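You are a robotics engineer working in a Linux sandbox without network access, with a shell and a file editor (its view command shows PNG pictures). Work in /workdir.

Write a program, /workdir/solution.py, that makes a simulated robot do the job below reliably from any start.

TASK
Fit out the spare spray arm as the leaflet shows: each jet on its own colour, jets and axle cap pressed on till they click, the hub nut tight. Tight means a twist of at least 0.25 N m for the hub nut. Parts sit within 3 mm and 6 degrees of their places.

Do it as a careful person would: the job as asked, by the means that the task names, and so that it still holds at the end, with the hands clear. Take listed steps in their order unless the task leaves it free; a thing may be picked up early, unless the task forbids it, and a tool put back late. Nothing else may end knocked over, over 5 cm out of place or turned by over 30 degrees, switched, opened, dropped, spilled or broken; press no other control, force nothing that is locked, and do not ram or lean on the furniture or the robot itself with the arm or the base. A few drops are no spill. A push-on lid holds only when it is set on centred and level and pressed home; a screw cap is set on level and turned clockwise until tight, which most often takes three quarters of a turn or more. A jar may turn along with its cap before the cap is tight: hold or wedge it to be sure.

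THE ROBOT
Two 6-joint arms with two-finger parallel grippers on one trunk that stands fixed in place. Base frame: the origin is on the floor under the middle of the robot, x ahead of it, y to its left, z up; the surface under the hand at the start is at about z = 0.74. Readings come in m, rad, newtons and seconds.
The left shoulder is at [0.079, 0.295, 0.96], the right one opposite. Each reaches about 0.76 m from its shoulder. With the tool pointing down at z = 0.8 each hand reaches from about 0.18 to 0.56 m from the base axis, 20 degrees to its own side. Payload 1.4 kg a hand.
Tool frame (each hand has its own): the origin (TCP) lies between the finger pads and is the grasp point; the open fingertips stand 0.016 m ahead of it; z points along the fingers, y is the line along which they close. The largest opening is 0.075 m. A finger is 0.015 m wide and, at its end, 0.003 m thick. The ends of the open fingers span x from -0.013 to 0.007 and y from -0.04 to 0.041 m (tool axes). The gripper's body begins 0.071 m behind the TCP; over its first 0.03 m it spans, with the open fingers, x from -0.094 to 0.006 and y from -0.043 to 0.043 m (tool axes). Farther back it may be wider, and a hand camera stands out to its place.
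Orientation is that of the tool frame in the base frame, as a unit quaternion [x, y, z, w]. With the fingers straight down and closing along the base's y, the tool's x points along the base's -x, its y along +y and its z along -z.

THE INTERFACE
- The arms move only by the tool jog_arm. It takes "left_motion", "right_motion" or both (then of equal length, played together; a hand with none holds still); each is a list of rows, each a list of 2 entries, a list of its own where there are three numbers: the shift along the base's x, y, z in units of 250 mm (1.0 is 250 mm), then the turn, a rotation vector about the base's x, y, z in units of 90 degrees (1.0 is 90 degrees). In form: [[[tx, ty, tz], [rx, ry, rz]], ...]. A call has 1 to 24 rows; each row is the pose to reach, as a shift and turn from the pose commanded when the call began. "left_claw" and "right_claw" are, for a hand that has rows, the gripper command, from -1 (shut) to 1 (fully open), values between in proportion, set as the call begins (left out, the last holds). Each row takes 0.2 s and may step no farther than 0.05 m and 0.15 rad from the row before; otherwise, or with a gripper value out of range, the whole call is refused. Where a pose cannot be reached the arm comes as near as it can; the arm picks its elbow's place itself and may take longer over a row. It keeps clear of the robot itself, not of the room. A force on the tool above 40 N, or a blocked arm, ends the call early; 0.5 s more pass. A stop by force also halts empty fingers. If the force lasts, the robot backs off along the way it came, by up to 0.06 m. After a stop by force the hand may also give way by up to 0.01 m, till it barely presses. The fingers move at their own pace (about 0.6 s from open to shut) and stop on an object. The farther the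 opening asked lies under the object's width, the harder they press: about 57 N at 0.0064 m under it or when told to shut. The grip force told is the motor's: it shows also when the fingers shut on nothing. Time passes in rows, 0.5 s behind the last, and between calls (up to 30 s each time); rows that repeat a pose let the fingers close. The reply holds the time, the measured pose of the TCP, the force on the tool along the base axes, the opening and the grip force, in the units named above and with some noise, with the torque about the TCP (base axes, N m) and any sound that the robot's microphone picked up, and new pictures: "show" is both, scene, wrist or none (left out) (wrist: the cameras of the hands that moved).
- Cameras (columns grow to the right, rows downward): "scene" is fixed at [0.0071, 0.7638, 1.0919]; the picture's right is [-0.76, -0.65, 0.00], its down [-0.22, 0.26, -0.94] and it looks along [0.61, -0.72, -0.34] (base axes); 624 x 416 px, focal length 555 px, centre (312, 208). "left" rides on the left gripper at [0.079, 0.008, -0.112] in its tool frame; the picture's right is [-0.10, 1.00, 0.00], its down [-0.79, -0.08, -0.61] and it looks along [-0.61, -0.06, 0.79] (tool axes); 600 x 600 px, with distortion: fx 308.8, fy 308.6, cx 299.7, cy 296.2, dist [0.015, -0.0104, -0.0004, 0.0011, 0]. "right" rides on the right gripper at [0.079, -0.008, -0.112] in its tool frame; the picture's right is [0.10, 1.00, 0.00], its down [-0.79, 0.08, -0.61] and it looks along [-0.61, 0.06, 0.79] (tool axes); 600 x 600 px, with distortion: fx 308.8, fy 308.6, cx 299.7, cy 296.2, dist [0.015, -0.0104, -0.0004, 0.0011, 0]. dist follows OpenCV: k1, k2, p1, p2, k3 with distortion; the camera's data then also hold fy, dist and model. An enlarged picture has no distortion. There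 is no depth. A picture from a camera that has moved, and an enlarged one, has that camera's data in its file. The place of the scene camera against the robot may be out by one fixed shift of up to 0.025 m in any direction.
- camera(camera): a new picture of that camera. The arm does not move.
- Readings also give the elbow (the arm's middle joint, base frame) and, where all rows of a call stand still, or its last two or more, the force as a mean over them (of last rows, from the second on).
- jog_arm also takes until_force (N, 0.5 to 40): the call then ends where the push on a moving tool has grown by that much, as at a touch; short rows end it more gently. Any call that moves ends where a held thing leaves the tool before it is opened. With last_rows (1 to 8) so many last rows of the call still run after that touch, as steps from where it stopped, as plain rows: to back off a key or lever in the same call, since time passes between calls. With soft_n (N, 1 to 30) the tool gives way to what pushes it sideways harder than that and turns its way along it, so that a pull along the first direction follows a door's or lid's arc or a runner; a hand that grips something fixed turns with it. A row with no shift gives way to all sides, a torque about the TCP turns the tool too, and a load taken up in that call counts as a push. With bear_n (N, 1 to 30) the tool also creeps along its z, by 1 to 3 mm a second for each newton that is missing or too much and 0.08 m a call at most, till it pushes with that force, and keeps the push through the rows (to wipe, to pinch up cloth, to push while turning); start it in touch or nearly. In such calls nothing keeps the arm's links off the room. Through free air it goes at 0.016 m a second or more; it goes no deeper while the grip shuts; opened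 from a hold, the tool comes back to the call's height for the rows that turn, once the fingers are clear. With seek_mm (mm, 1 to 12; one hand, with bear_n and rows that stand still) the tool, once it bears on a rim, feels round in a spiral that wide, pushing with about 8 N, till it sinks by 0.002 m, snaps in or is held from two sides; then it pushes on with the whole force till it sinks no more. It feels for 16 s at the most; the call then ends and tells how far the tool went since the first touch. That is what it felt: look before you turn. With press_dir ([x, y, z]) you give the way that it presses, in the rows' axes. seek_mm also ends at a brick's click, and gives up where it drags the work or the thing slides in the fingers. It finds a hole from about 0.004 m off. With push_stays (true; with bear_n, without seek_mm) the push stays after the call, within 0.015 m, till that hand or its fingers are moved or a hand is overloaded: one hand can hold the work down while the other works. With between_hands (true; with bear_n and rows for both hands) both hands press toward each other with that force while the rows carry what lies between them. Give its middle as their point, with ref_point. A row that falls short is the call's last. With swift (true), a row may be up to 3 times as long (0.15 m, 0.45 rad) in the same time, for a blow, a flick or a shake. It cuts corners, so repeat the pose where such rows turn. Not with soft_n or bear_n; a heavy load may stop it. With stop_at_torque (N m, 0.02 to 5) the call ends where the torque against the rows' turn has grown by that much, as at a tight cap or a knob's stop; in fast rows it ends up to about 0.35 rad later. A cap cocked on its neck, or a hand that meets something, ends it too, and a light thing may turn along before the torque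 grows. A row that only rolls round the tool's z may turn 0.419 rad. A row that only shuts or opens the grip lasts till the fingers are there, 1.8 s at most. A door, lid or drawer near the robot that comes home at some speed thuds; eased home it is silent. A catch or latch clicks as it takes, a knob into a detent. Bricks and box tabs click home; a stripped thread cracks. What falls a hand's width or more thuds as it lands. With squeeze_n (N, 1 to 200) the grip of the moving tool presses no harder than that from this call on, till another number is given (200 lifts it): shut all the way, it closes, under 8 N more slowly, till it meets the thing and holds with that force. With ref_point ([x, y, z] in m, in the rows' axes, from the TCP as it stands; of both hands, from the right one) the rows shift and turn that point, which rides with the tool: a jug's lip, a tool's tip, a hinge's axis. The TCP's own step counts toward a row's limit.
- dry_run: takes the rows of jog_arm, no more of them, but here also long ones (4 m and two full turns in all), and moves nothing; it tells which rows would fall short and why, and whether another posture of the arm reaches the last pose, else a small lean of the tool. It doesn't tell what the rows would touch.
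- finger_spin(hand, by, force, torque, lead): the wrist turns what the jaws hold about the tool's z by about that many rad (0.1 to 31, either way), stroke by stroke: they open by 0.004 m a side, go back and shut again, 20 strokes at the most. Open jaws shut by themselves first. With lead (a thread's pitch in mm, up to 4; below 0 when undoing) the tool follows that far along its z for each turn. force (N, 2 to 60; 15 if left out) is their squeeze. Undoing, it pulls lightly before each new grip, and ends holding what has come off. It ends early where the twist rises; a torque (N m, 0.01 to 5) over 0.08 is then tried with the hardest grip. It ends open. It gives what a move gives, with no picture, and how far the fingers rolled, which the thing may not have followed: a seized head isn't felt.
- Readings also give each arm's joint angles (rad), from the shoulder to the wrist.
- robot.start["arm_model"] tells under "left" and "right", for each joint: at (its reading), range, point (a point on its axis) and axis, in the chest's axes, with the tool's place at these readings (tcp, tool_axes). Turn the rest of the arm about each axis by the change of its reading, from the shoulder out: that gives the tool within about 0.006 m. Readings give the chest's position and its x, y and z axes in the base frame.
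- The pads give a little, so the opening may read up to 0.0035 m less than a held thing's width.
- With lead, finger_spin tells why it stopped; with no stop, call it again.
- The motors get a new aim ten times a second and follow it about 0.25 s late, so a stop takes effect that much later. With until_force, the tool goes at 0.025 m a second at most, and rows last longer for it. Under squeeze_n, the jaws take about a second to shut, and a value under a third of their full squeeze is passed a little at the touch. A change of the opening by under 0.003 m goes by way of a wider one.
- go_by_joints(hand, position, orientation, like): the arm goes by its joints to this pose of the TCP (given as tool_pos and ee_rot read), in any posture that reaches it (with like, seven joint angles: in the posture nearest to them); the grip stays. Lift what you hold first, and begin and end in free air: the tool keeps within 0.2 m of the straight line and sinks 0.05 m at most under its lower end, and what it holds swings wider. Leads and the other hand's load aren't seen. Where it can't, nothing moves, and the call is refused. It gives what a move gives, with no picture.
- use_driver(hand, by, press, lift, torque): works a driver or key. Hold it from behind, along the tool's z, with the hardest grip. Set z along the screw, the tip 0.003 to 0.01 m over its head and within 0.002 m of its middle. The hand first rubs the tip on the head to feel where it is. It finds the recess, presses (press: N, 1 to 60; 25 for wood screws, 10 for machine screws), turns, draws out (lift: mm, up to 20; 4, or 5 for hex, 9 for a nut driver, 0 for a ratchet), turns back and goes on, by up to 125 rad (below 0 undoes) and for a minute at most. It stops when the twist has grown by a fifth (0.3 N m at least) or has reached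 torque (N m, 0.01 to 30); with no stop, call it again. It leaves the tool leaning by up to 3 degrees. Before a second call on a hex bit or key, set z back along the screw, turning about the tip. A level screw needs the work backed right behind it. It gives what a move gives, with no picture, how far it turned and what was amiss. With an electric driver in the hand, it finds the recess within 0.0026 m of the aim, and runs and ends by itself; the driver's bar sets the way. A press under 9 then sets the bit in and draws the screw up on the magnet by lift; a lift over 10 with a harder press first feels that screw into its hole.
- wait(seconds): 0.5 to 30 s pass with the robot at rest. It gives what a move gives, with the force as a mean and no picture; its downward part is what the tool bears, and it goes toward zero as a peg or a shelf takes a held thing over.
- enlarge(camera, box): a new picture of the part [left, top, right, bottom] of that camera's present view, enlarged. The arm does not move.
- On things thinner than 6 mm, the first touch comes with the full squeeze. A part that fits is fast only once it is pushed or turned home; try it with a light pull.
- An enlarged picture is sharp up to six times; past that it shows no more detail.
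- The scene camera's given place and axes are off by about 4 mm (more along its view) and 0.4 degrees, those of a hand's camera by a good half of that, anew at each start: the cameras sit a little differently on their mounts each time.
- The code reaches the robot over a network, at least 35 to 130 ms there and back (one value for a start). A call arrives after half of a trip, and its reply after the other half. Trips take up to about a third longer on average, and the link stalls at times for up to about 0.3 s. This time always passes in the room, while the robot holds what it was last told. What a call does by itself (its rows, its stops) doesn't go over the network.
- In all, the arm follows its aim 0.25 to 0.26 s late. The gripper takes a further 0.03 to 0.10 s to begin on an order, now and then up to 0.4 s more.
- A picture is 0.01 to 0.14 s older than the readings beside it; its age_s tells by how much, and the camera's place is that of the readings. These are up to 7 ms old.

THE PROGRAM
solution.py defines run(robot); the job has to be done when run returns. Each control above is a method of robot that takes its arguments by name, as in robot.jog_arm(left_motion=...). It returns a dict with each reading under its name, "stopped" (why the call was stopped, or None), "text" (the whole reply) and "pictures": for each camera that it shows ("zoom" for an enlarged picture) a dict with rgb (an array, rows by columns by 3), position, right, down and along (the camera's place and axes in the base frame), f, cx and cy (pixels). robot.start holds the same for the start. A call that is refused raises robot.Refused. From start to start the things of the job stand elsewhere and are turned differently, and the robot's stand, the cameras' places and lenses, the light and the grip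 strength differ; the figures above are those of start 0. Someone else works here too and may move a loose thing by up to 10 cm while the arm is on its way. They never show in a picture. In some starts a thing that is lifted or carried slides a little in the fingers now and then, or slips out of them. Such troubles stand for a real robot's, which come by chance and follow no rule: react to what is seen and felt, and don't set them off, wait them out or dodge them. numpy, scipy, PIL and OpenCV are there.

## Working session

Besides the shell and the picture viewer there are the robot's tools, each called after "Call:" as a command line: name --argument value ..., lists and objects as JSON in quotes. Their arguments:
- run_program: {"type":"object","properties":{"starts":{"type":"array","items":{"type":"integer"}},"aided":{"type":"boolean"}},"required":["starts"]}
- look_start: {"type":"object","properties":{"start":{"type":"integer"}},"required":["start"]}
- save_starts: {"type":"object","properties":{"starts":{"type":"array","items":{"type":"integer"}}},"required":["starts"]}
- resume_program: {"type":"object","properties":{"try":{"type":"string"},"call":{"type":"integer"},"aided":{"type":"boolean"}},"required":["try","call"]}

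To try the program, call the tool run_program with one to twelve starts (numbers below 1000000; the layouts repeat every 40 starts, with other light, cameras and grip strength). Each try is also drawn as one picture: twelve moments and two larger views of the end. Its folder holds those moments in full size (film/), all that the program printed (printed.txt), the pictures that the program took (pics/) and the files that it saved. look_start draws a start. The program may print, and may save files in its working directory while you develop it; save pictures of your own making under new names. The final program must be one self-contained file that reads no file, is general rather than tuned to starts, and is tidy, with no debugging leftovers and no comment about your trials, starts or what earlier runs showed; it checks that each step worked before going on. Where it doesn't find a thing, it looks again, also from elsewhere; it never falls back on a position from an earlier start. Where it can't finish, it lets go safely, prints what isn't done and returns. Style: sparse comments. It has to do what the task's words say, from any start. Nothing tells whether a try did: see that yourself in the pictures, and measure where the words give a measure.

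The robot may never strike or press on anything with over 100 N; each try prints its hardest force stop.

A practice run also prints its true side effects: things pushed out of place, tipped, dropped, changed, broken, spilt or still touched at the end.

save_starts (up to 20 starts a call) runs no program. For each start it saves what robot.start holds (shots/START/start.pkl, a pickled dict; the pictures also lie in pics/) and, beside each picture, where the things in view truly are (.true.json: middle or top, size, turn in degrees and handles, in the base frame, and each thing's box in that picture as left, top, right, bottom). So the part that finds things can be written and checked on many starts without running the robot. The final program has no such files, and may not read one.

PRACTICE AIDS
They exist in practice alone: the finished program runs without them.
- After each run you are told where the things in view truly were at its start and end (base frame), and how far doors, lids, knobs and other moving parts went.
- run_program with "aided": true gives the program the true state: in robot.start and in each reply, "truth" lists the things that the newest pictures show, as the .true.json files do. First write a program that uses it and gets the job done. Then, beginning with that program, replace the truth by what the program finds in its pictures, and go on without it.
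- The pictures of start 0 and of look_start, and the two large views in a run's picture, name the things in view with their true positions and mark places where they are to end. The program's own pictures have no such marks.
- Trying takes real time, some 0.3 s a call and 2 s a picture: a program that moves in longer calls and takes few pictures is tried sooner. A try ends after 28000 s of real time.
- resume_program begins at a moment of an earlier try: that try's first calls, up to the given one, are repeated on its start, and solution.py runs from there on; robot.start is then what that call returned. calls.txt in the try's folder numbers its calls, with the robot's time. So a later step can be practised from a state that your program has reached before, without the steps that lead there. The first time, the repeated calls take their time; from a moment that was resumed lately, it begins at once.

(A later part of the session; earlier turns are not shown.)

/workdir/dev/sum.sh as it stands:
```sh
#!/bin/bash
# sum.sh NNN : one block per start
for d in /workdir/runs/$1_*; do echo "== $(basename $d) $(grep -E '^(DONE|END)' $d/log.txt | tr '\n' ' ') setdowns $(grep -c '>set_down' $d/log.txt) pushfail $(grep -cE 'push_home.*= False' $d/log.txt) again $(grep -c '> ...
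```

View /workdir/runs/028_start13/pics/000_left.png

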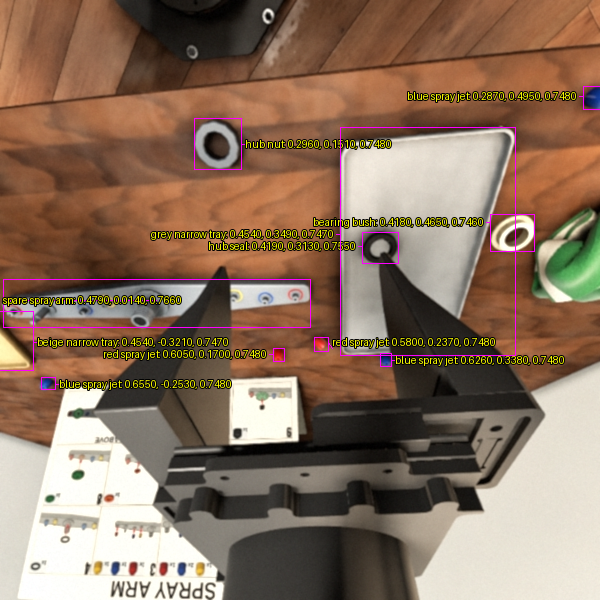

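Call:
run_program --starts '[53,93,133,173,213,253,119,76,105,89,102,81]' --aided true

```text
start 53: the program ran to its end; ended at 2158 s after 1059 calls; force stops 0; side effects: none; picture: runs/029_start53/film.png
truly, at the start (base frame, m): spare spray arm middle [0.479, 0.014, 0.766], turned -90.0 degrees; hub seal middle [0.419, 0.313, 0.755], turned -90.0 degrees; bearing bush middle [0.418, 0.465, 0.746], turned -146.0 degrees; thrust washer middle [0.494, -0.283, 0.754], turned -90.0 degrees; spray disc middle [0.401, -0.211, 0.747], turned -43.0 degrees; red spray jet middle [0.58, 0.237, 0.748], turned 141.0 degrees; blue spray jet middle [0.626, 0.338, 0.748], turned -155.0 degrees; yellow spray jet middle [0.361, -0.172, 0.748], turned 9.0 degrees; blue spray jet middle [0.287, 0.495, 0.748], turned -68.0 degrees; yellow spray jet middle [0.639, 0.407, 0.748], turned -173.0 degrees; blue spray jet middle [0.655, -0.253, 0.748], turned 60.0 degrees; red spray jet middle [0.605, 0.17, 0.748], turned -80.0 degrees; hub nut middle [0.296, 0.151, 0.748], turned 158.0 degrees; axle cap middle [0.291, -0.214, 0.748], turned 69.0 degrees; grey narrow tray middle [0.454, 0.349, 0.747], turned -90.0 degrees; beige narrow tray middle [0.454, -0.321, 0.747], turned -90.0 degrees
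truly, at the end (base frame, m): spare spray arm middle [0.488, 0.006, 0.766], turned -93.0 degrees; bearing bush middle [0.487, 0.006, 0.772], turned 146.0 degrees; spray disc middle [0.481, -0.144, 0.77], turned -151.0 degrees; blue spray jet middle [0.498, 0.161, 0.766], turned -165.0 degrees; yellow spray jet middle [0.479, -0.054, 0.766], turned 55.0 degrees; blue spray jet middle [0.497, 0.078, 0.766], turned -140.0 degrees; yellow spray jet middle [0.489, 0.121, 0.766], turned 162.0 degrees; blue spray jet middle [0.488, -0.091, 0.766], turned 71.0 degrees; red spray jet middle [0.497, 0.201, 0.766], turned -81.0 degrees; hub nut middle [0.488, 0.006, 0.786], turned 160.0 degrees; axle cap middle [0.481, -0.144, 0.786], turned 40.0 degrees; green glass cloth middle [0.441, 0.566, 0.764], its own corners [[0.485, 0.61, 0.742], [0.451, 0.505, 0.741], [0.497, 0.521, 0.771], [0.414, 0.677, 0.741]], 20% lying open; red tea towel middle [0.473, -0.513, 0.76], its own corners [[0.356, -0.518, 0.741], [0.448, -0.553, 0.741], [0.602, -0.462, 0.741], [0.509, -0.543, 0.774]], 17% lying open; grey narrow tray middle [0.454, 0.35, 0.747], turned -90.0 degrees; beige narrow tray middle [0.454, -0.321, 0.747], turned -90.0 degrees
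done 13

start 93: the program ran to its end; ended at 2222 s after 1111 calls; force stops 0; side effects: none; picture: runs/029_start93/film.png
truly, at the start (base frame, m): spare spray arm middle [0.479, 0.014, 0.766], turned -90.0 degrees; hub seal middle [0.419, 0.313, 0.755], turned -90.0 degrees; bearing bush middle [0.418, 0.465, 0.746], turned -146.0 degrees; thrust washer middle [0.494, -0.283, 0.754], turned -90.0 degrees; spray disc middle [0.401, -0.211, 0.747], turned -43.0 degrees; red spray jet middle [0.58, 0.237, 0.748], turned 141.0 degrees; blue spray jet middle [0.626, 0.338, 0.748], turned -155.0 degrees; yellow spray jet middle [0.361, -0.172, 0.748], turned 9.0 degrees; blue spray jet middle [0.287, 0.495, 0.748], turned -68.0 degrees; yellow spray jet middle [0.639, 0.407, 0.748], turned -173.0 degrees; blue spray jet middle [0.655, -0.253, 0.748], turned 60.0 degrees; red spray jet middle [0.605, 0.17, 0.748], turned -80.0 degrees; hub nut middle [0.296, 0.151, 0.748], turned 158.0 degrees; axle cap middle [0.291, -0.214, 0.748], turned 69.0 degrees; grey narrow tray middle [0.454, 0.349, 0.747], turned -90.0 degrees; beige narrow tray middle [0.454, -0.321, 0.747], turned -90.0 degrees
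truly, at the end (base frame, m): spare spray arm middle [0.486, 0.012, 0.766], turned -91.0 degrees; hub seal middle [0.487, 0.011, 0.763], turned -116.0 degrees; bearing bush middle [0.486, 0.011, 0.772], turned 148.0 degrees; spray disc middle [0.483, -0.138, 0.77], turned -151.0 degrees; blue spray jet middle [0.492, 0.167, 0.766], turned -165.0 degrees; yellow spray jet middle [0.479, -0.048, 0.766], turned 67.0 degrees; blue spray jet middle [0.494, 0.084, 0.766], turned -138.0 degrees; yellow spray jet middle [0.485, 0.127, 0.766], turned 163.0 degrees; blue spray jet middle [0.489, -0.085, 0.766], turned 72.0 degrees; red spray jet middle [0.49, 0.207, 0.766], turned -80.0 degrees; hub nut middle [0.486, 0.012, 0.786], turned 166.0 degrees; axle cap middle [0.483, -0.138, 0.786], turned 41.0 degrees; green glass cloth middle [0.441, 0.566, 0.764], its own corners [[0.485, 0.61, 0.742], [0.451, 0.505, 0.741], [0.497, 0.521, 0.77], [0.414, 0.677, 0.741]], 20% lying open; red tea towel middle [0.473, -0.513, 0.76], its own corners [[0.356, -0.518, 0.741], [0.448, -0.553, 0.741], [0.602, -0.462, 0.741], [0.51, -0.543, 0.773]], 17% lying open; grey narrow tray middle [0.454, 0.349, 0.747], turned -90.0 degrees; beige narrow tray middle [0.454, -0.321, 0.747], turned -90.0 degrees
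done 13

start 133: the program ran to its end; ended at 986 s after 686 calls; force stops 0; side effects: none; picture: runs/029_start133/film.png
truly, at the start (base frame, m): spare spray arm middle [0.479, 0.014, 0.766], turned -90.0 degrees; hub seal middle [0.419, 0.313, 0.755], turned -90.0 degrees; bearing bush middle [0.418, 0.465, 0.746], turned -146.0 degrees; thrust washer middle [0.494, -0.283, 0.754], turned -90.0 degrees; spray disc middle [0.401, -0.211, 0.747], turned -43.0 degrees; red spray jet middle [0.58, 0.237, 0.748], turned 141.0 degrees; blue spray jet middle [0.626, 0.338, 0.748], turned -155.0 degrees; yellow spray jet middle [0.361, -0.172, 0.748], turned 9.0 degrees; blue spray jet middle [0.287, 0.495, 0.748], turned -68.0 degrees; yellow spray jet middle [0.639, 0.407, 0.748], turned -173.0 degrees; blue spray jet middle [0.655, -0.253, 0.748], turned 60.0 degrees; red spray jet middle [0.605, 0.17, 0.748], turned -80.0 degrees; hub nut middle [0.296, 0.151, 0.748], turned 158.0 degrees; axle cap middle [0.291, -0.214, 0.748], turned 69.0 degrees; grey narrow tray middle [0.454, 0.349, 0.747], turned -90.0 degrees; green glass cloth middle [0.441, 0.567, 0.764], its own corners [[0.485, 0.61, 0.743], [0.451, 0.505, 0.741], [0.498, 0.522, 0.773], [0.414, 0.677, 0.741]], 20% lying open
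truly, at the end (base frame, m): spare spray arm middle [0.488, 0.012, 0.766], turned -92.0 degrees; hub seal middle [0.488, 0.012, 0.763], turned -117.0 degrees; bearing bush middle [0.488, 0.012, 0.772], turned 147.0 degrees; spray disc middle [0.481, -0.137, 0.77], turned -151.0 degrees; red spray jet middle [0.48, -0.185, 0.766], turned -114.0 degrees; blue spray jet middle [0.497, 0.084, 0.766], turned 156.0 degrees; yellow spray jet middle [0.479, -0.047, 0.766], turned 45.0 degrees; blue spray jet middle [0.497, 0.167, 0.766], turned -109.0 degrees; yellow spray jet middle [0.489, 0.128, 0.766], turned 162.0 degrees; blue spray jet middle [0.489, -0.085, 0.766], turned 81.0 degrees; red spray jet middle [0.496, 0.207, 0.766], turned -81.0 degrees; hub nut middle [0.488, 0.012, 0.786], turned 162.0 degrees; axle cap middle [0.482, -0.137, 0.786], turned 41.0 degrees; red tea towel middle [0.473, -0.513, 0.76], its own corners [[0.356, -0.518, 0.741], [0.448, -0.553, 0.741], [0.602, -0.462, 0.741], [0.509, -0.543, 0.774]], 17% lying open; grey narrow tray middle [0.454, 0.35, 0.747], turned -90.0 degrees; beige narrow tray middle [0.454, -0.321, 0.747], turned -90.0 degrees
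done 13

start 173: the program ran to its end; ended at 953 s after 648 calls; force stops 0; side effects: none; picture: runs/029_start173/film.png
truly, at the start (base frame, m): spare spray arm middle [0.479, 0.014, 0.766], turned -90.0 degrees; hub seal middle [0.419, 0.313, 0.755], turned -90.0 degrees; bearing bush middle [0.418, 0.465, 0.746], turned -146.0 degrees; thrust washer middle [0.494, -0.283, 0.754], turned -90.0 degrees; spray disc middle [0.401, -0.211, 0.747], turned -43.0 degrees; red spray jet middle [0.58, 0.237, 0.748], turned 141.0 degrees; blue spray jet middle [0.626, 0.338, 0.748], turned -155.0 degrees; yellow spray jet middle [0.361, -0.172, 0.748], turned 9.0 degrees; blue spray jet middle [0.287, 0.495, 0.748], turned -68.0 degrees; yellow spray jet middle [0.639, 0.407, 0.748], turned -173.0 degrees; blue spray jet middle [0.655, -0.253, 0.748], turned 60.0 degrees; red spray jet middle [0.605, 0.17, 0.748], turned -80.0 degrees; hub nut middle [0.296, 0.151, 0.748], turned 158.0 degrees; axle cap middle [0.291, -0.214, 0.748], turned 69.0 degrees; grey narrow tray middle [0.454, 0.349, 0.747], turned -90.0 degrees; beige narrow tray middle [0.454, -0.321, 0.747], turned -90.0 degrees
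truly, at the end (base frame, m): spare spray arm middle [0.485, 0.009, 0.766], turned -93.0 degrees; hub seal middle [0.486, 0.009, 0.763], turned -118.0 degrees; bearing bush middle [0.486, 0.009, 0.772], turned 147.0 degrees; spray disc middle [0.478, -0.141, 0.77], turned -152.0 degrees; blue spray jet middle [0.495, 0.164, 0.766], turned -165.0 degrees; yellow spray jet middle [0.477, -0.05, 0.766], turned 55.0 degrees; blue spray jet middle [0.495, 0.081, 0.766], turned -139.0 degrees; yellow spray jet middle [0.487, 0.124, 0.766], turned 163.0 degrees; blue spray jet middle [0.486, -0.088, 0.766], turned 72.0 degrees; red spray jet middle [0.494, 0.204, 0.766], turned -64.0 degrees; hub nut middle [0.485, 0.009, 0.786], turned 163.0 degrees; axle cap middle [0.479, -0.141, 0.786], turned 40.0 degrees; green glass cloth middle [0.441, 0.566, 0.764], its own corners [[0.485, 0.61, 0.743], [0.451, 0.505, 0.741], [0.496, 0.52, 0.77], [0.414, 0.677, 0.741]], 20% lying open; red tea towel middle [0.473, -0.513, 0.76], its own corners [[0.356, -0.518, 0.741], [0.448, -0.553, 0.741], [0.602, -0.462, 0.741], [0.509, -0.543, 0.774]], 17% lying open; grey narrow tray middle [0.454, 0.349, 0.747], turned -90.0 degrees; beige narrow tray middle [0.454, -0.322, 0.747], turned -90.0 degrees
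done 13

start 213: the program ran to its end; ended at 856 s after 637 calls; force stops 0; side effects: none; picture: runs/029_start213/film.png
truly, at the start (base frame, m): spare spray arm middle [0.479, 0.014, 0.766], turned -90.0 degrees; hub seal middle [0.419, 0.313, 0.755], turned -90.0 degrees; bearing bush middle [0.418, 0.465, 0.746], turned -146.0 degrees; thrust washer middle [0.494, -0.283, 0.754], turned -90.0 degrees; spray disc middle [0.401, -0.211, 0.747], turned -43.0 degrees; red spray jet middle [0.58, 0.237, 0.748], turned 141.0 degrees; blue spray jet middle [0.626, 0.338, 0.748], turned -155.0 degrees; yellow spray jet middle [0.361, -0.172, 0.748], turned 9.0 degrees; blue spray jet middle [0.287, 0.495, 0.748], turned -68.0 degrees; yellow spray jet middle [0.639, 0.407, 0.748], turned -173.0 degrees; blue spray jet middle [0.655, -0.253, 0.748], turned 60.0 degrees; red spray jet middle [0.605, 0.17, 0.748], turned -80.0 degrees; hub nut middle [0.296, 0.151, 0.748], turned 158.0 degrees; axle cap middle [0.291, -0.214, 0.748], turned 69.0 degrees; green glass cloth middle [0.441, 0.567, 0.764], its own corners [[0.485, 0.61, 0.743], [0.451, 0.505, 0.741], [0.498, 0.522, 0.773], [0.414, 0.677, 0.741]], 20% lying open; grey narrow tray middle [0.454, 0.349, 0.747], turned -90.0 degrees
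truly, at the end (base frame, m): spare spray arm middle [0.49, 0.013, 0.766], turned -94.0 degrees; hub seal middle [0.49, 0.012, 0.763], turned -119.0 degrees; bearing bush middle [0.49, 0.012, 0.772], turned 145.0 degrees; spray disc middle [0.48, -0.137, 0.77], turned -80.0 degrees; red spray jet middle [0.477, -0.185, 0.766], turned -172.0 degrees; blue spray jet middle [0.501, 0.084, 0.766], turned 155.0 degrees; yellow spray jet middle [0.48, -0.047, 0.766], turned 54.0 degrees; blue spray jet middle [0.504, 0.167, 0.766], turned -112.0 degrees; yellow spray jet middle [0.494, 0.128, 0.766], turned 160.0 degrees; blue spray jet middle [0.489, -0.085, 0.766], turned 70.0 degrees; red spray jet middle [0.503, 0.207, 0.766], turned -72.0 degrees; hub nut middle [0.49, 0.013, 0.786], turned 162.0 degrees; axle cap middle [0.48, -0.137, 0.786], turned 41.0 degrees; green glass cloth middle [0.441, 0.566, 0.764], its own corners [[0.485, 0.61, 0.743], [0.451, 0.505, 0.741], [0.497, 0.521, 0.771], [0.414, 0.677, 0.741]], 20% lying open; red tea towel middle [0.473, -0.513, 0.76], its own corners [[0.356, -0.518, 0.741], [0.448, -0.553, 0.741], [0.602, -0.462, 0.741], [0.509, -0.543, 0.774]], 17% lying open; grey narrow tray middle [0.454, 0.349, 0.747], turned -90.0 degrees
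done 13

start 253: the program ran to its end; ended at 890 s after 646 calls; force stops 0; side effects: none; picture: runs/029_start253/film.png
truly, at the start (base frame, m): spare spray arm middle [0.479, 0.014, 0.766], turned -90.0 degrees; hub seal middle [0.419, 0.313, 0.755], turned -90.0 degrees; bearing bush middle [0.418, 0.465, 0.746], turned -146.0 degrees; thrust washer middle [0.494, -0.283, 0.754], turned -90.0 degrees; spray disc middle [0.401, -0.211, 0.747], turned -43.0 degrees; red spray jet middle [0.58, 0.237, 0.748], turned 141.0 degrees; blue spray jet middle [0.626, 0.338, 0.748], turned -155.0 degrees; yellow spray jet middle [0.361, -0.172, 0.748], turned 9.0 degrees; blue spray jet middle [0.287, 0.495, 0.748], turned -68.0 degrees; yellow spray jet middle [0.639, 0.407, 0.748], turned -173.0 degrees; blue spray jet middle [0.655, -0.253, 0.748], turned 60.0 degrees; red spray jet middle [0.605, 0.17, 0.748], turned -80.0 degrees; hub nut middle [0.296, 0.151, 0.748], turned 158.0 degrees; axle cap middle [0.291, -0.214, 0.748], turned 69.0 degrees; grey narrow tray middle [0.454, 0.349, 0.747], turned -90.0 degrees; beige narrow tray middle [0.454, -0.321, 0.747], turned -90.0 degrees
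truly, at the end (base frame, m): spare spray arm middle [0.483, 0.011, 0.766], turned -92.0 degrees; hub seal middle [0.482, 0.011, 0.763], turned -117.0 degrees; bearing bush middle [0.483, 0.01, 0.772], turned 147.0 degrees; spray disc middle [0.478, -0.14, 0.77], turned -161.0 degrees; red spray jet middle [0.477, -0.187, 0.766], turned -173.0 degrees; blue spray jet middle [0.491, 0.083, 0.766], turned 157.0 degrees; yellow spray jet middle [0.475, -0.049, 0.766], turned 55.0 degrees; blue spray jet middle [0.491, 0.166, 0.766], turned -110.0 degrees; yellow spray jet middle [0.483, 0.126, 0.766], turned 163.0 degrees; blue spray jet middle [0.485, -0.086, 0.766], turned 73.0 degrees; red spray jet middle [0.489, 0.206, 0.766], turned -80.0 degrees; hub nut middle [0.483, 0.011, 0.786], turned 164.0 degrees; axle cap middle [0.478, -0.139, 0.786], turned 41.0 degrees; green glass cloth middle [0.441, 0.566, 0.764], its own corners [[0.485, 0.61, 0.742], [0.451, 0.505, 0.741], [0.497, 0.521, 0.77], [0.414, 0.677, 0.741]], 20% lying open; red tea towel middle [0.473, -0.513, 0.76], its own corners [[0.356, -0.518, 0.741], [0.448, -0.553, 0.741], [0.602, -0.462, 0.741], [0.509, -0.543, 0.774]], 17% lying open; grey narrow tray middle [0.454, 0.349, 0.747], turned -90.0 degrees
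done 13

start 119: the program ran to its end; ended at 1021 s after 737 calls; force stops 0; side effects: none; picture: runs/029_start119/film.png
truly, at the start (base frame, m): spare spray arm middle [0.55, -0.127, 0.766], turned -90.0 degrees; hub seal middle [0.501, 0.169, 0.755], turned -93.0 degrees; bearing bush middle [0.371, 0.371, 0.746], turned -20.0 degrees; thrust washer middle [0.556, -0.417, 0.754], turned -78.0 degrees; spray disc middle [0.511, -0.476, 0.751], turned 57.0 degrees; red spray jet middle [0.433, 0.325, 0.748], turned -172.0 degrees; blue spray jet middle [0.402, 0.272, 0.752], turned 114.0 degrees; yellow spray jet middle [0.694, -0.473, 0.748], turned -161.0 degrees; blue spray jet middle [0.655, 0.248, 0.752], turned -113.0 degrees; yellow spray jet middle [0.35, 0.25, 0.748], turned 33.0 degrees; blue spray jet middle [0.373, -0.375, 0.748], turned -3.0 degrees; red spray jet middle [0.738, 0.285, 0.748], turned -158.0 degrees; hub nut middle [0.397, 0.025, 0.748], turned 120.0 degrees; axle cap middle [0.373, -0.269, 0.748], turned -179.0 degrees; green glass cloth middle [0.511, 0.425, 0.764], its own corners [[0.556, 0.468, 0.743], [0.522, 0.364, 0.741], [0.569, 0.381, 0.773], [0.484, 0.536, 0.741]], 20% lying open; beige narrow tray middle [0.525, -0.463, 0.747], turned -78.0 degrees
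truly, at the end (base frame, m): spare spray arm middle [0.552, -0.129, 0.766], turned -93.0 degrees; hub seal middle [0.552, -0.128, 0.763], turned -72.0 degrees; bearing bush middle [0.552, -0.129, 0.772], turned -139.0 degrees; spray disc middle [0.545, -0.279, 0.77], turned 20.0 degrees; red spray jet middle [0.561, 0.066, 0.766], turned 179.0 degrees; blue spray jet middle [0.562, 0.026, 0.766], turned 104.0 degrees; yellow spray jet middle [0.543, -0.188, 0.766], turned -135.0 degrees; blue spray jet middle [0.552, -0.226, 0.766], turned -164.0 degrees; yellow spray jet middle [0.553, -0.014, 0.766], turned 18.0 degrees; blue spray jet middle [0.561, -0.057, 0.766], turned 19.0 degrees; red spray jet middle [0.543, -0.326, 0.766], turned 149.0 degrees; hub nut middle [0.552, -0.129, 0.786], turned 92.0 degrees; axle cap middle [0.545, -0.278, 0.786], turned 177.0 degrees; green glass cloth middle [0.511, 0.425, 0.764], its own corners [[0.556, 0.468, 0.743], [0.522, 0.364, 0.741], [0.569, 0.381, 0.773], [0.484, 0.536, 0.741]], 20% lying open; beige narrow tray middle [0.524, -0.462, 0.747], turned -78.0 degrees; red tea towel middle [0.544, -0.655, 0.76], its own corners [[0.427, -0.66, 0.741], [0.519, -0.694, 0.741], [0.672, -0.603, 0.741], [0.58, -0.685, 0.774]], 17% lying open
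done 13

start 76: the program ran to its end; ended at 858 s after 640 calls; force stops 0; side effects: none; picture: runs/029_start76/film.png
truly, at the start (base frame, m): spare spray arm middle [0.373, -0.092, 0.766], turned -90.0 degrees; hub seal middle [0.313, 0.207, 0.755], turned -90.0 degrees; bearing bush middle [0.479, 0.401, 0.746], turned 84.0 degrees; thrust washer middle [0.394, -0.41, 0.754], turned -88.0 degrees; spray disc middle [0.239, -0.284, 0.747], turned -160.0 degrees; blue spray jet middle [0.56, 0.159, 0.748], turned 134.0 degrees; yellow spray jet middle [0.489, -0.285, 0.748], turned -44.0 degrees; blue spray jet middle [0.177, -0.006, 0.748], turned 119.0 degrees; yellow spray jet middle [0.523, 0.255, 0.748], turned -43.0 degrees; blue spray jet middle [0.494, -0.503, 0.752], turned 58.0 degrees; red spray jet middle [0.259, 0.127, 0.748], turned 132.0 degrees; hub nut middle [0.197, 0.084, 0.748], turned -42.0 degrees; axle cap middle [0.579, -0.496, 0.748], turned 8.0 degrees; grey narrow tray middle [0.348, 0.243, 0.747], turned -90.0 degrees; green glass cloth middle [0.334, 0.46, 0.764], its own corners [[0.379, 0.504, 0.743], [0.345, 0.399, 0.741], [0.392, 0.416, 0.773], [0.308, 0.571, 0.741]], 20% lying open; spray arm leaflet middle [0.652, -0.088, 0.873], turned -92.0 degrees
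truly, at the end (base frame, m): spare spray arm middle [0.368, -0.094, 0.766], turned -93.0 degrees; hub seal middle [0.368, -0.095, 0.763], turned -104.0 degrees; bearing bush middle [0.368, -0.095, 0.772], turned 36.0 degrees; spray disc middle [0.362, -0.244, 0.77], turned 176.0 degrees; red spray jet middle [0.359, -0.292, 0.766], turned 179.0 degrees; blue spray jet middle [0.378, -0.023, 0.766], turned 22.0 degrees; blue spray jet middle [0.378, 0.06, 0.766], turned 90.0 degrees; yellow spray jet middle [0.37, 0.021, 0.766], turned -67.0 degrees; blue spray jet middle [0.369, -0.192, 0.766], turned 62.0 degrees; red spray jet middle [0.377, 0.1, 0.766], turned -164.0 degrees; hub nut middle [0.368, -0.094, 0.786], turned -52.0 degrees; axle cap middle [0.361, -0.244, 0.786], turned 39.0 degrees; green glass cloth middle [0.334, 0.46, 0.764], its own corners [[0.379, 0.504, 0.743], [0.345, 0.399, 0.741], [0.392, 0.416, 0.773], [0.308, 0.571, 0.741]], 20% lying open; red tea towel middle [0.367, -0.619, 0.76], its own corners [[0.25, -0.624, 0.741], [0.342, -0.659, 0.741], [0.496, -0.568, 0.741], [0.403, -0.649, 0.774]], 17% lying open; beige narrow tray middle [0.356, -0.449, 0.747], turned -88.0 degrees; grey narrow tray middle [0.348, 0.243, 0.747], turned -90.0 degrees
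done 13

start 105: the program ran to its end; ended at 2985 s after 1401 calls; force stops 0; side effects: none; picture: runs/029_start105/film.png
truly, at the start (base frame, m): spare spray arm middle [0.515, -0.163, 0.766], turned -90.0 degrees; hub seal middle [0.454, 0.137, 0.755], turned -90.0 degrees; bearing bush middle [0.674, 0.072, 0.746], turned -174.0 degrees; thrust washer middle [0.529, -0.46, 0.754], turned -90.0 degrees; spray disc middle [0.42, -0.543, 0.751], turned -68.0 degrees; red spray jet middle [0.731, 0.227, 0.748], turned 167.0 degrees; blue spray jet middle [0.75, 0.117, 0.748], turned -3.0 degrees; yellow spray jet middle [0.621, -0.347, 0.748], turned 69.0 degrees; blue spray jet middle [0.581, 0.218, 0.752], turned -176.0 degrees; yellow spray jet middle [0.352, -0.044, 0.748], turned 83.0 degrees; blue spray jet middle [0.655, -0.401, 0.748], turned -176.0 degrees; red spray jet middle [0.328, 0.246, 0.748], turned 118.0 degrees; hub nut middle [0.332, 0.022, 0.748], turned -16.0 degrees; axle cap middle [0.337, -0.343, 0.748], turned -152.0 degrees; green glass cloth middle [0.476, 0.39, 0.764], its own corners [[0.521, 0.433, 0.743], [0.487, 0.328, 0.741], [0.533, 0.345, 0.773], [0.449, 0.5, 0.741]], 20% lying open; grey narrow tray middle [0.489, 0.173, 0.747], turned -90.0 degrees
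truly, at the end (base frame, m): spare spray arm middle [0.488, -0.156, 0.766], turned -89.0 degrees; hub seal middle [0.454, 0.137, 0.755], turned -90.0 degrees; bearing bush middle [0.674, 0.072, 0.746], turned -174.0 degrees; thrust washer middle [0.529, -0.46, 0.754], turned -90.0 degrees; spray disc middle [0.42, -0.543, 0.751], turned -68.0 degrees; red spray jet middle [0.731, 0.227, 0.748], turned 167.0 degrees; blue spray jet middle [0.77, 0.256, 0.748], turned -131.0 degrees; yellow spray jet middle [0.483, -0.216, 0.766], turned 85.0 degrees; blue spray jet middle [0.488, -0.001, 0.766], turned 168.0 degrees; yellow spray jet middle [0.482, -0.041, 0.766], turned 63.0 degrees; blue spray jet middle [0.492, -0.083, 0.766], turned -140.0 degrees; red spray jet middle [0.484, 0.039, 0.766], turned 135.0 degrees; hub nut middle [0.332, 0.022, 0.748], turned -16.0 degrees; axle cap middle [0.337, -0.343, 0.748], turned -152.0 degrees; beige narrow tray middle [0.489, -0.498, 0.747], turned -90.0 degrees; green glass cloth middle [0.476, 0.39, 0.764], its own corners [[0.521, 0.433, 0.743], [0.487, 0.328, 0.741], [0.533, 0.345, 0.773], [0.449, 0.5, 0.741]], 20% lying open
done 5

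start 89: the program ran to its end; ended at 2893 s after 1401 calls; force stops 0; side effects: none; picture: runs/029_start89/film.png
truly, at the start (base frame, m): spare spray arm middle [0.515, -0.161, 0.766], turned -88.0 degrees; hub seal middle [0.454, 0.137, 0.755], turned -90.0 degrees; bearing bush middle [0.307, -0.039, 0.746], turned 59.0 degrees; thrust washer middle [0.529, -0.46, 0.754], turned -90.0 degrees; spray disc middle [0.377, -0.497, 0.751], turned -124.0 degrees; red spray jet middle [0.672, -0.007, 0.748], turned -54.0 degrees; blue spray jet middle [0.512, 0.222, 0.752], turned 50.0 degrees; yellow spray jet middle [0.319, -0.404, 0.748], turned 82.0 degrees; blue spray jet middle [0.553, 0.241, 0.752], turned 27.0 degrees; yellow spray jet middle [0.339, 0.066, 0.748], turned 119.0 degrees; blue spray jet middle [0.717, -0.548, 0.748], turned 70.0 degrees; red spray jet middle [0.33, 0.17, 0.748], turned -60.0 degrees; hub nut middle [0.376, 0.011, 0.748], turned -139.0 degrees; axle cap middle [0.493, -0.436, 0.752], turned -129.0 degrees; green glass cloth middle [0.476, 0.39, 0.764], its own corners [[0.521, 0.433, 0.743], [0.487, 0.328, 0.741], [0.533, 0.345, 0.773], [0.449, 0.5, 0.741]], 20% lying open; beige narrow tray middle [0.489, -0.498, 0.747], turned -90.0 degrees
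truly, at the end (base frame, m): spare spray arm middle [0.516, -0.163, 0.766], turned -88.0 degrees; hub seal middle [0.454, 0.137, 0.755], turned -90.0 degrees; bearing bush middle [0.307, -0.039, 0.746], turned 59.0 degrees; thrust washer middle [0.529, -0.46, 0.754], turned -90.0 degrees; spray disc middle [0.377, -0.497, 0.751], turned -124.0 degrees; red spray jet middle [0.672, -0.007, 0.748], turned -54.0 degrees; blue spray jet middle [0.514, -0.008, 0.766], turned 27.0 degrees; yellow spray jet middle [0.512, -0.223, 0.766], turned 131.0 degrees; blue spray jet middle [0.52, -0.091, 0.766], turned 78.0 degrees; yellow spray jet middle [0.508, -0.048, 0.766], turned 98.0 degrees; blue spray jet middle [0.754, -0.606, 0.748], turned 70.0 degrees; red spray jet middle [0.51, 0.032, 0.766], turned -70.0 degrees; hub nut middle [0.376, 0.011, 0.748], turned -139.0 degrees; axle cap middle [0.493, -0.436, 0.752], turned -129.0 degrees; red tea towel middle [0.509, -0.69, 0.76], its own corners [[0.392, -0.695, 0.741], [0.483, -0.73, 0.741], [0.637, -0.639, 0.741], [0.544, -0.72, 0.774]], 17% lying open; beige narrow tray middle [0.489, -0.498, 0.747], turned -90.0 degrees
done 5

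start 102: the program ran to its end; ended at 938 s after 677 calls; force stops 0; side effects: none; picture: runs/029_start102/film.png
truly, at the start (base frame, m): spare spray arm middle [0.515, -0.163, 0.766], turned -90.0 degrees; hub seal middle [0.495, 0.178, 0.755], turned -104.0 degrees; bearing bush middle [0.358, 0.056, 0.746], turned -171.0 degrees; thrust washer middle [0.532, -0.46, 0.754], turned -86.0 degrees; spray disc middle [0.477, -0.509, 0.751], turned -178.0 degrees; red spray jet middle [0.592, 0.069, 0.748], turned -165.0 degrees; blue spray jet middle [0.451, 0.247, 0.752], turned -25.0 degrees; yellow spray jet middle [0.716, -0.548, 0.748], turned 100.0 degrees; blue spray jet middle [0.305, 0.163, 0.748], turned 20.0 degrees; yellow spray jet middle [0.337, 0.272, 0.748], turned 4.0 degrees; blue spray jet middle [0.611, -0.473, 0.752], turned -33.0 degrees; red spray jet middle [0.636, 0.136, 0.752], turned -17.0 degrees; hub nut middle [0.335, -0.037, 0.748], turned -106.0 degrees; axle cap middle [0.655, -0.625, 0.748], turned -120.0 degrees; beige narrow tray middle [0.495, -0.5, 0.747], turned -86.0 degrees; grey narrow tray middle [0.538, 0.205, 0.747], turned -104.0 degrees
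truly, at the end (base frame, m): spare spray arm middle [0.522, -0.165, 0.766], turned -92.0 degrees; hub seal middle [0.522, -0.165, 0.763], turned -146.0 degrees; bearing bush middle [0.522, -0.165, 0.772], turned 161.0 degrees; spray disc middle [0.516, -0.315, 0.77], turned 147.0 degrees; red spray jet middle [0.529, 0.03, 0.766], turned -153.0 degrees; blue spray jet middle [0.53, -0.093, 0.766], turned -59.0 degrees; yellow spray jet middle [0.513, -0.225, 0.766], turned 109.0 degrees; blue spray jet middle [0.531, -0.01, 0.766], turned 16.0 degrees; yellow spray jet middle [0.522, -0.05, 0.766], turned -1.0 degrees; blue spray jet middle [0.523, -0.262, 0.766], turned -13.0 degrees; red spray jet middle [0.514, -0.363, 0.766], turned -73.0 degrees; hub nut middle [0.522, -0.165, 0.786], turned -148.0 degrees; axle cap middle [0.516, -0.315, 0.786], turned -113.0 degrees; green glass cloth middle [0.476, 0.39, 0.764], its own corners [[0.521, 0.433, 0.743], [0.487, 0.328, 0.741], [0.533, 0.345, 0.773], [0.449, 0.5, 0.741]], 20% lying open; beige narrow tray middle [0.495, -0.5, 0.747], turned -86.0 degrees; red tea towel middle [0.508, -0.69, 0.76], its own corners [[0.391, -0.695, 0.741], [0.483, -0.73, 0.741], [0.643, -0.643, 0.741], [0.544, -0.72, 0.774]], 18% lying open
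done 13

start 81: the program ran to its end; ended at 890 s after 693 calls; force stops 0; side effects: none; picture: runs/029_start81/film.png
truly, at the start (base frame, m): spare spray arm middle [0.515, -0.092, 0.766], turned -90.0 degrees; hub seal middle [0.454, 0.207, 0.755], turned -90.0 degrees; bearing bush middle [0.608, 0.223, 0.75], turned 49.0 degrees; thrust washer middle [0.529, -0.389, 0.754], turned -90.0 degrees; spray disc middle [0.351, -0.296, 0.747], turned -130.0 degrees; red spray jet middle [0.353, 0.116, 0.748], turned -152.0 degrees; blue spray jet middle [0.696, 0.285, 0.748], turned -24.0 degrees; yellow spray jet middle [0.432, -0.325, 0.748], turned -22.0 degrees; blue spray jet middle [0.438, 0.145, 0.748], turned 52.0 degrees; yellow spray jet middle [0.541, 0.244, 0.752], turned 41.0 degrees; blue spray jet middle [0.709, -0.523, 0.748], turned -175.0 degrees; red spray jet middle [0.333, 0.068, 0.748], turned -53.0 degrees; hub nut middle [0.383, 0.28, 0.752], turned 8.0 degrees; axle cap middle [0.325, -0.423, 0.748], turned -6.0 degrees; grey narrow tray middle [0.489, 0.243, 0.747], turned -90.0 degrees; green glass cloth middle [0.476, 0.46, 0.764], its own corners [[0.521, 0.504, 0.743], [0.487, 0.399, 0.741], [0.533, 0.416, 0.773], [0.449, 0.571, 0.741]], 20% lying open
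truly, at the end (base frame, m): spare spray arm middle [0.528, -0.107, 0.766], turned -94.0 degrees; hub seal middle [0.528, -0.107, 0.763], turned -124.0 degrees; bearing bush middle [0.528, -0.108, 0.772], turned 13.0 degrees; spray disc middle [0.518, -0.257, 0.77], turned 175.0 degrees; red spray jet middle [0.514, -0.305, 0.766], turned 170.0 degrees; blue spray jet middle [0.539, -0.036, 0.766], turned -50.0 degrees; yellow spray jet middle [0.518, -0.167, 0.766], turned -8.0 degrees; blue spray jet middle [0.542, 0.047, 0.766], turned 100.0 degrees; yellow spray jet middle [0.532, 0.008, 0.766], turned 23.0 degrees; blue spray jet middle [0.526, -0.205, 0.766], turned -137.0 degrees; red spray jet middle [0.542, 0.087, 0.766], turned -28.0 degrees; hub nut middle [0.528, -0.107, 0.786], turned -76.0 degrees; axle cap middle [0.518, -0.257, 0.786], turned 0.0 degrees; green glass cloth middle [0.476, 0.46, 0.764], its own corners [[0.521, 0.504, 0.743], [0.487, 0.399, 0.741], [0.533, 0.416, 0.773], [0.449, 0.571, 0.741]], 20% lying open; beige narrow tray middle [0.489, -0.427, 0.747], turned -90.0 degrees; red tea towel middle [0.509, -0.619, 0.76], its own corners [[0.392, -0.624, 0.741], [0.483, -0.659, 0.741], [0.637, -0.568, 0.741], [0.544, -0.649, 0.774]], 17% lying open
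done 13
```

```bash
cd /workdir; dev/sum.sh 029 8 170; cat dev/tr.py | head -30; python3 dev/tr.py 029_start105 blue | head -20;  python3 dev/tr.py 029_start89 blue | head -20
```

```text
== 029_start102 DONE 13 END cpu 77 clock 938  setdowns 3 pushfail 0 again 0 noarm 3
== 029_start105 DONE 5 END cpu 433 clock 2985  setdowns 0 pushfail 0 again 0 noarm 176
pick L blue jet w1.00 (y-45 l60 s1.5 r33) : the blue jet is not in the fingers t304
pick L blue jet w1.00 (y-34 l60 s1.5 r33) : the blue jet is not in the fingers t336
pick L blue jet w1.00 (y-33 l63 s1.5 r41) : the blue jet is not in the fingers t372
pick L blue jet w1.00 (y-22 l61 s1.5 r50) : the blue jet is not in the fingers t491
pick L blue jet w1.00 (y-21 l63 s1.5 r41) : the blue jet is not in the fingers t526
pick L blue jet w1.00 (y-20 l66 s1.5 r50) : the blue jet is not in the fingers t564
pick L blue jet w1.00 (y-25 l60 s1.5 r33) : the blue jet is not in the fingers t599
plan_pick blue jet w0.48 seat[blue jet -97] : the blue jet is out of reach t610
== 029_start119 DONE 13 END cpu 92 clock 1020  setdowns 5 pushfail 0 again 0 noarm 1
pick R yellow jet w1.00 (y2 l48 s5.0 r0) : the fingers came down on something beside the yellow jet t267
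== 029_start133 DONE 13 END cpu 140 clock 986  setdowns 2 pushfail 0 again 0 noarm 3
== 029_start173 DONE 13 END cpu 98 clock 952  setdowns 2 pushfail 0 again 0 noarm 3
== 029_start213 DONE 13 END cpu 86 clock 856  setdowns 2 pushfail 0 again 0 noarm 2
== 029_start253 DONE 13 END cpu 89 clock 890  setdowns 2 pushfail 0 again 0 noarm 2
== 029_start53 DONE 13 END cpu 720 clock 2158  setdowns 2 pushfail 0 again 0 noarm 9
== 029_start76 DONE 13 END cpu 98 clock 858  setdowns 1 pushfail 1 again 0 noarm 2
pick L blue jet w1.00 (y-15 l15 s0.0 r0) : the fingers came down on something beside the blue jet t226
== 029_start81 DONE 13 END cpu 89 clock 890  setdowns 1 pushfail 3 again 1 noarm 1
== 029_start89 DONE 5 END cpu 455 clock 2893  setdowns 0 pushfail 0 again 0 noarm 131
plan_pick blue jet w0.73 seat[blue jet -97] : the blue jet is out of reach t313
CRASH Traceback (most recent call last):
RuntimeError: too long
== 029_start93 DONE 13 END cpu 553 clock 2222  setdowns 2 pushfail 0 again 0 noarm 93
# tr.py RUN name : how things of that name truly moved
from lib import *
seen=[]
for i,d in enumerate(load(sys.argv[1])):
    for t in d['truth']:
        if sys.argv[2] in t['name'] and not any(norm(np.subtract(t['centre'],c))<.003 for c in seen): seen.append(t['centre']); print('v%d t%d'%(i,d['clock']),t['name'],t['centre'],t.get('tilt'),t.get('yaw'))
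v2 t11 blue spray jet [0.75, 0.117, 0.748] 0 -3.0
v2 t11 blue spray jet [0.581, 0.218, 0.752] 0 -176.0
v2 t11 blue spray jet [0.655, -0.401, 0.748] 0 -176.0
v45 t218 blue spray jet [0.482, -0.002, 0.788] 0 168.0
v47 t222 blue spray jet [0.484, -0.001, 0.778] 0 168.0
v48 t232 blue spray jet [0.484, -0.001, 0.766] 0 169.0
v59 t315 blue spray jet [0.765, 0.128, 0.748] 0 -13.0
v62 t349 blue spray jet [0.774, 0.14, 0.748] 0 -27.0
v65 t383 blue spray jet [0.78, 0.148, 0.748] 0 -19.0
v68 t412 blue spray jet [0.489, -0.084, 0.785] 1 -140.0
v70 t415 blue spray jet [0.49, -0.084, 0.779] 1 -140.0
v71 t424 blue spray jet [0.488, 0.0, 0.766] 0 168.0
v71 t424 blue spray jet [0.492, -0.083, 0.766] 0 -140.0
v82 t501 blue spray jet [0.787, 0.157, 0.748] 0 -40.0
v85 t537 blue spray jet [0.798, 0.17, 0.748] 0 -47.0
v88 t577 blue spray jet [0.779, 0.242, 0.748] 0 -145.0
v92 t609 blue spray jet [0.77, 0.256, 0.748] 90 -131.0
v2 t10 blue spray jet [0.512, 0.222, 0.752] 0 50.0
v2 t10 blue spray jet [0.553, 0.241, 0.752] 0 27.0
v2 t10 blue spray jet [0.717, -0.548, 0.748] 0 70.0
v28 t147 blue spray jet [0.513, -0.006, 0.788] 1 27.0
v30 t151 blue spray jet [0.513, -0.006, 0.779] 0 27.0
v31 t161 blue spray jet [0.513, -0.007, 0.766] 0 27.0
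v42 t240 blue spray jet [0.517, -0.088, 0.789] 0 77.0
v44 t244 blue spray jet [0.517, -0.089, 0.777] 1 77.0
v45 t254 blue spray jet [0.52, -0.091, 0.766] 0 78.0
v54 t305 blue spray jet [0.754, -0.606, 0.748] 0 70.0
```

```bash
cd /workdir; cat src/a_geometry.py; sed -n 278,297p src/f_job.py
```

```text
"""Fits out the spare spray arm in the leaflet's order, guided by the hand cameras."""
from collections import namedtuple
from contextlib import suppress
from copy import copy

import cv2
import numpy as np
from scipy.ndimage import gaussian_filter1d
from scipy.spatial.transform import Rotation

MM = 1e-3
DEG = np.pi / 180
AHEAD, _, UP = np.eye(3)
TABLE = 0.74
norm = np.linalg.norm


def turn(vector):
    return cv2.Rodrigues(np.asarray(vector, float))[0]


def turn_of(matrix):
    return Rotation.from_matrix(matrix).as_rotvec()


def about_z(angle):
    return turn([0, 0, angle])


def unit(v):
    return v / np.maximum(norm(v, axis=-1, keepdims=True), 1e-12)


def wrap(angle):
    return (angle + np.pi) % (2 * np.pi) - np.pi


def angle_between(a, b):
    return np.arctan2(norm(np.cross(a, b)), a @ b)


def swing(a, b):
    """The shortest rotation that takes direction a to direction b."""
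    return turn(unit(np.cross(a, b) + [1e-9, 0, 0]) * angle_between(a, b))


def between(start, end, t):
    return start[0] + t * (end[0] - start[0]), turn(t * turn_of(end[1] @ start[1].T)) @ start[1]


def grid(*axes):
    return np.stack(np.meshgrid(*axes, indexing="ij"), -1).reshape(-1, len(axes))


# ---------------------------------------------------------------- kinematics

UPPER_ARM, FOREARM, WRIST, ELBOW_BEND = 0.264, 0.2522, 0.074, 0.2402
TOOL = np.array([0.044, 0.0, 0.1663])
JOINT_RANGE = np.array([[-2.583, 3.019], [-1.536, 2.059], [0.035, 3.054],
                        [-1.536, 1.536], [0.035, 3.107], [-2.059, 2.059]])


def shoulder(side):
    return np.array([0.06, 0.3 * side, 0.96])


def tool_rotation(yaw, lean=0.0):
    """Fingers down, then swung forward by lean about the level line along which they close."""
    return about_z(yaw) @ turn([0, np.pi - lean, 0])


def yaw_and_lean(rot):
    yaw = np.arctan2(-rot[0, 1], rot[1, 1])
    return yaw, np.arctan2(rot[:, 2] @ about_z(yaw)[:, 0], -rot[2, 2])


def bearing(pos, side):
    d = pos - shoulder(side)
    return np.arctan2(d[1], d[0])


def forward(q, side):
    pitches = np.array([q[1], q[1] + q[2] - ELBOW_BEND, q[1] + q[2] + q[3]])
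    links = np.array([UPPER_ARM, FOREARM, WRIST])
    base = about_z(-side * q[0])
    rot = (base @ turn([0, pitches[2], 0]) @ turn([side * (np.pi / 2 - q[4]), 0, 0])
           @ about_z(-side * q[5]))
    wrist = base @ [0.02 + links @ np.sin(pitches), 0, links @ np.cos(pitches)]
    return shoulder(side) + wrist + rot @ TOOL, rot


def solve(pos, rot, side):
    """Joint angles for a tool pose, and by how much the arm stays short of its full stretch."""
    w = pos - rot @ TOOL - shoulder(side)
    heading = np.arctan2(w[1], w[0])
    m = about_z(-heading) @ rot
    pitch = np.arctan2(m[0, 2], m[2, 2]) % (2 * np.pi)
    out = np.hypot(w[0], w[1]) - 0.02 - WRIST * np.sin(pitch)
    up = w[2] - WRIST * np.cos(pitch)
    c = np.clip((out**2 + up**2 - UPPER_ARM**2 - FOREARM**2) / (2 * UPPER_ARM * FOREARM), -1, 1)
    elbow = np.arccos(c)
    lift = np.arctan2(out, up) - np.arctan2(FOREARM * np.sin(elbow), UPPER_ARM + FOREARM * c)
    q = np.array([-side * heading, lift, elbow + ELBOW_BEND, pitch - lift - elbow - ELBOW_BEND,
                  np.pi / 2 + side * np.arcsin(m[1, 2]), -side * np.arctan2(m[1, 0], m[1, 1])])
    return q, UPPER_ARM + FOREARM - np.hypot(out, up)


def gravity_load(q):
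    """Rough gravity torques on the three pitch joints."""
    upper = UPPER_ARM * np.sin(q[1])
    fore = FOREARM * np.sin(q[1] + q[2] - ELBOW_BEND)
    hand = 0.12 * np.sin(q[1] + q[2] + q[3])
    return 9.8 * np.array([2.65 * upper + 1.6 * fore + hand, 1.6 * fore + hand, hand])


# An arm's errors: six joint offsets, its mount's turn and shift, and the sag of three joints.
ERROR_MEAN = np.array([0] * 12 + [0.8, 2.5, 5]) * 1e-3
ERROR_SPREAD = np.array([15, 12, 15, 40, 40, 50, 8, 12, 3, 12, 8, 5, 0.6, 3, 5]) * 1e-3
BACKLASH = np.array([1.2, 1.2, 1.5, 2.5, 2.5, 2.5]) * 1e-3


def joint_errors(q, errors):
    return errors[:6] + np.r_[0, errors[12:] * gravity_load(q), 0, 0]


def true_pose(pos, rot, side, errors):
    q = solve(pos, rot, side)[0]
    p, r = forward(q + joint_errors(q, errors), side)
    p += pos - forward(q, side)[0]
    mount = turn(errors[6:9])
    return shoulder(side) + errors[9:12] + mount @ (p - shoulder(side)), mount @ r


def motor_pose(pos, rot, side, errors):
    p, r = pos, rot
    for _ in range(4):
        got, got_rot = true_pose(p, r, side, errors)
        p, r = p + pos - got, rot @ got_rot.T @ r
    return p, r


# Balls (x, y, z, radius) round the open hand that the robot keeps off its own body.
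GUARD = np.array([(x, sign * y, z, radius) for sign in (1, 0, -1) for x, y, z, radius in (
    (-8, 40, 16, 13), (6, 40, 16, 13), (-32, 45, -14, 13), (-90, 60, -60, 17), (-45, 60, -60, 17),
    (3, 60, -60, 17), (86, 6, -124, 27), (-44, 0, -130, 50), (-44, 0, -170, 50))]) * MM
PLATE_MIDDLE, PLATE_HALF = np.array([0, 0, 0.8255]), np.array([0.153, 0.428, 0.0285])
SHOULDER_RADIUS = 0.048


def leeway(pos, rot, side):
    """How far a motor pose keeps from full stretch, from the joint stops and from the robot's body."""
    q, slack = solve(pos, rot, side)
    balls = GUARD[:, :3] @ rot.T + pos
    to_plate = norm(np.maximum(np.abs(balls - PLATE_MIDDLE) - PLATE_HALF, 0), axis=1)
    to_shoulder = norm((balls - shoulder(side))[:, :2], axis=1) - SHOULDER_RADIUS
    return np.array([slack, np.minimum(q - JOINT_RANGE[:, 0], JOINT_RANGE[:, 1] - q).min() - 0.03,
                     (np.minimum(to_plate, to_shoulder) - GUARD[:, 3]).min()])


def behind_plate(points, eye):
    """Which points the plate that carries the arms hides from eye."""
    top = PLATE_MIDDLE[2] + PLATE_HALF[2]
    crossing = eye + (points - eye) * np.clip((eye[2] - top) / (eye[2] - TABLE), 0, 1)
    return (np.abs(crossing[..., :2]) < PLATE_HALF[:2] + 0.024).all(-1)


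def pace(start, end, side, step, swivel):
    """Rows from one motor pose to another. A nearly straight elbow goes slowly, or the arm strays from its readings."""
    least = max(norm(end[0] - start[0]) / step, norm(turn_of(end[1] @ start[1].T)) / swivel, 0.01)
    ts = np.linspace(0, 1, 3 + int(8 * least))
    elbow = np.interp([solve(*between(start, end, t), side)[0][2] for t in ts], [0, 1, 1.2], [0, 46, 49])
    rows = np.r_[0, np.cumsum(np.maximum(np.abs(np.diff(elbow)), least * ts[1]))]
    return [between(start, end, t) for t in np.interp(np.linspace(0, rows[-1], 1 + int(np.ceil(rows[-1]))), rows, ts)[1:]]


        axis, width = part.axis @ rot, np.ptp(part.hull() @ rot[:, 1])
        axis = unit(axis * ([1, 0, 1] if abs(axis[1]) < 0.75 else [0, 1, 0]))
        hand.load = Part(part.kind, (part.middle() - pos) @ rot * [1, 0, 1] - axis * part.shape.height / 2, axis)
        hand.load.width = min(width, part.width)
        if hand.gap > (part.width if part.axis is UP and not stance.roll else width) + 0.6 * MM:
            self.let_go(hand, 0.02)
            raise Setback(f"the fingers did not close on the {part.kind} alone")
        self.bench.parts.remove(part)
        hand.check_load()
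        hand.shift(UP * 0.02, step=0.007)
        hand.check_load()

    def let_go(self, hand, rise):
        opening, hand.load = hand.load.width + 0.009, None
        hand.ease_off()
        hand.grip(max(opening, hand.gap + 0.009))
        hand.shift(UP * rise, step=0.01)

    def set_down(self, hand, taker, lean=None):
        """Sets the load on a free place that the taker can reach."""
```

```bash
cd /workdir; grep -n ">pick L blue\|SETBACK" runs/029_start105/log.txt | head -8 | cut -c1-160; grep -n ">pick.* r[2-9-]" runs/02[3-7]_*/log.txt | cut -c1-160 | head -20; cat dev/lg.sh
```

```text
120: >pick L blue jet(579.1,218.9,743.5) w1.00 (y-10 l15 s0.0 r0) t206 c111
196: >pick L blue jet(745.8,116.5,738.6) w1.00 (y-45 l60 s1.5 r33) t294 c178
207:SETBACK in pick L blue jet(745.8,116.5,738.6) w1.00 (y-45 l60 s1.5 r33) : the blue jet is not in the fingers t304
219: >pick L blue jet(760.9,127.8,739.2) w1.00 (y-34 l60 s1.5 r33) t328 c199
225:SETBACK in pick L blue jet(760.9,127.8,739.2) w1.00 (y-34 l60 s1.5 r33) : the blue jet is not in the fingers t336
238: >pick L blue jet(769.5,139.5,738.7) w1.00 (y-33 l63 s1.5 r41) t363 c216
248:SETBACK in pick L blue jet(769.5,139.5,738.7) w1.00 (y-33 l63 s1.5 r41) : the blue jet is not in the fingers t372
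332: >pick L blue jet(776.8,146.9,738.3) w1.00 (y-22 l61 s1.5 r50) t480 c300
runs/023_start25/log.txt:180: >pick L blue jet(747.3,117.8,739.5) w1.00 (y-35 l56 s0.0 r33) t226 c153
runs/023_start25/log.txt:202: >pick L blue jet(754.8,130.7,739.1) w1.00 (y-34 l58 s0.0 r33) t260 c173
runs/023_start25/log.txt:225: >pick L blue jet(754.6,129.7,739.4) w1.00 (y-44 l60 s0.0 r33) t288 c190
runs/023_start25/log.txt:241: >pick L blue jet(755.3,134.8,739.0) w1.00 (y-23 l55 s0.0 r41) t307 c202
runs/023_start25/log.txt:257: >pick L blue jet(754.9,130.6,738.9) w1.00 (y-34 l58 s0.0 r33) t325 c214
runs/024_start65/log.txt:154: >pick L blue jet(746.6,119.2,739.5) w1.00 (y-35 l56 s1.5 r33) t205 c132
runs/025_start39/log.txt:236: >pick R yellow jet(708.4,-472.3,739.5) w1.00 (y-28 l55 s1.5 r-33) t281 c192
#!/bin/bash
# lg.sh RUN 'from' 'to' [width] : part of a log
sed -E "s/,? ?'stops so far[^']*'//; s/ +\[\]$//; s/ lag(\([^)]*\)) \([^)]*\)/ lag\1/; s/ M\([^)]*\)//" /workdir/runs/$1/log.txt | awk "/$2/{f=1} f{print} f&&/$3/&&NR>n+1&&s{exit} f{s=1}" | cut -c1-${4:-220}
```

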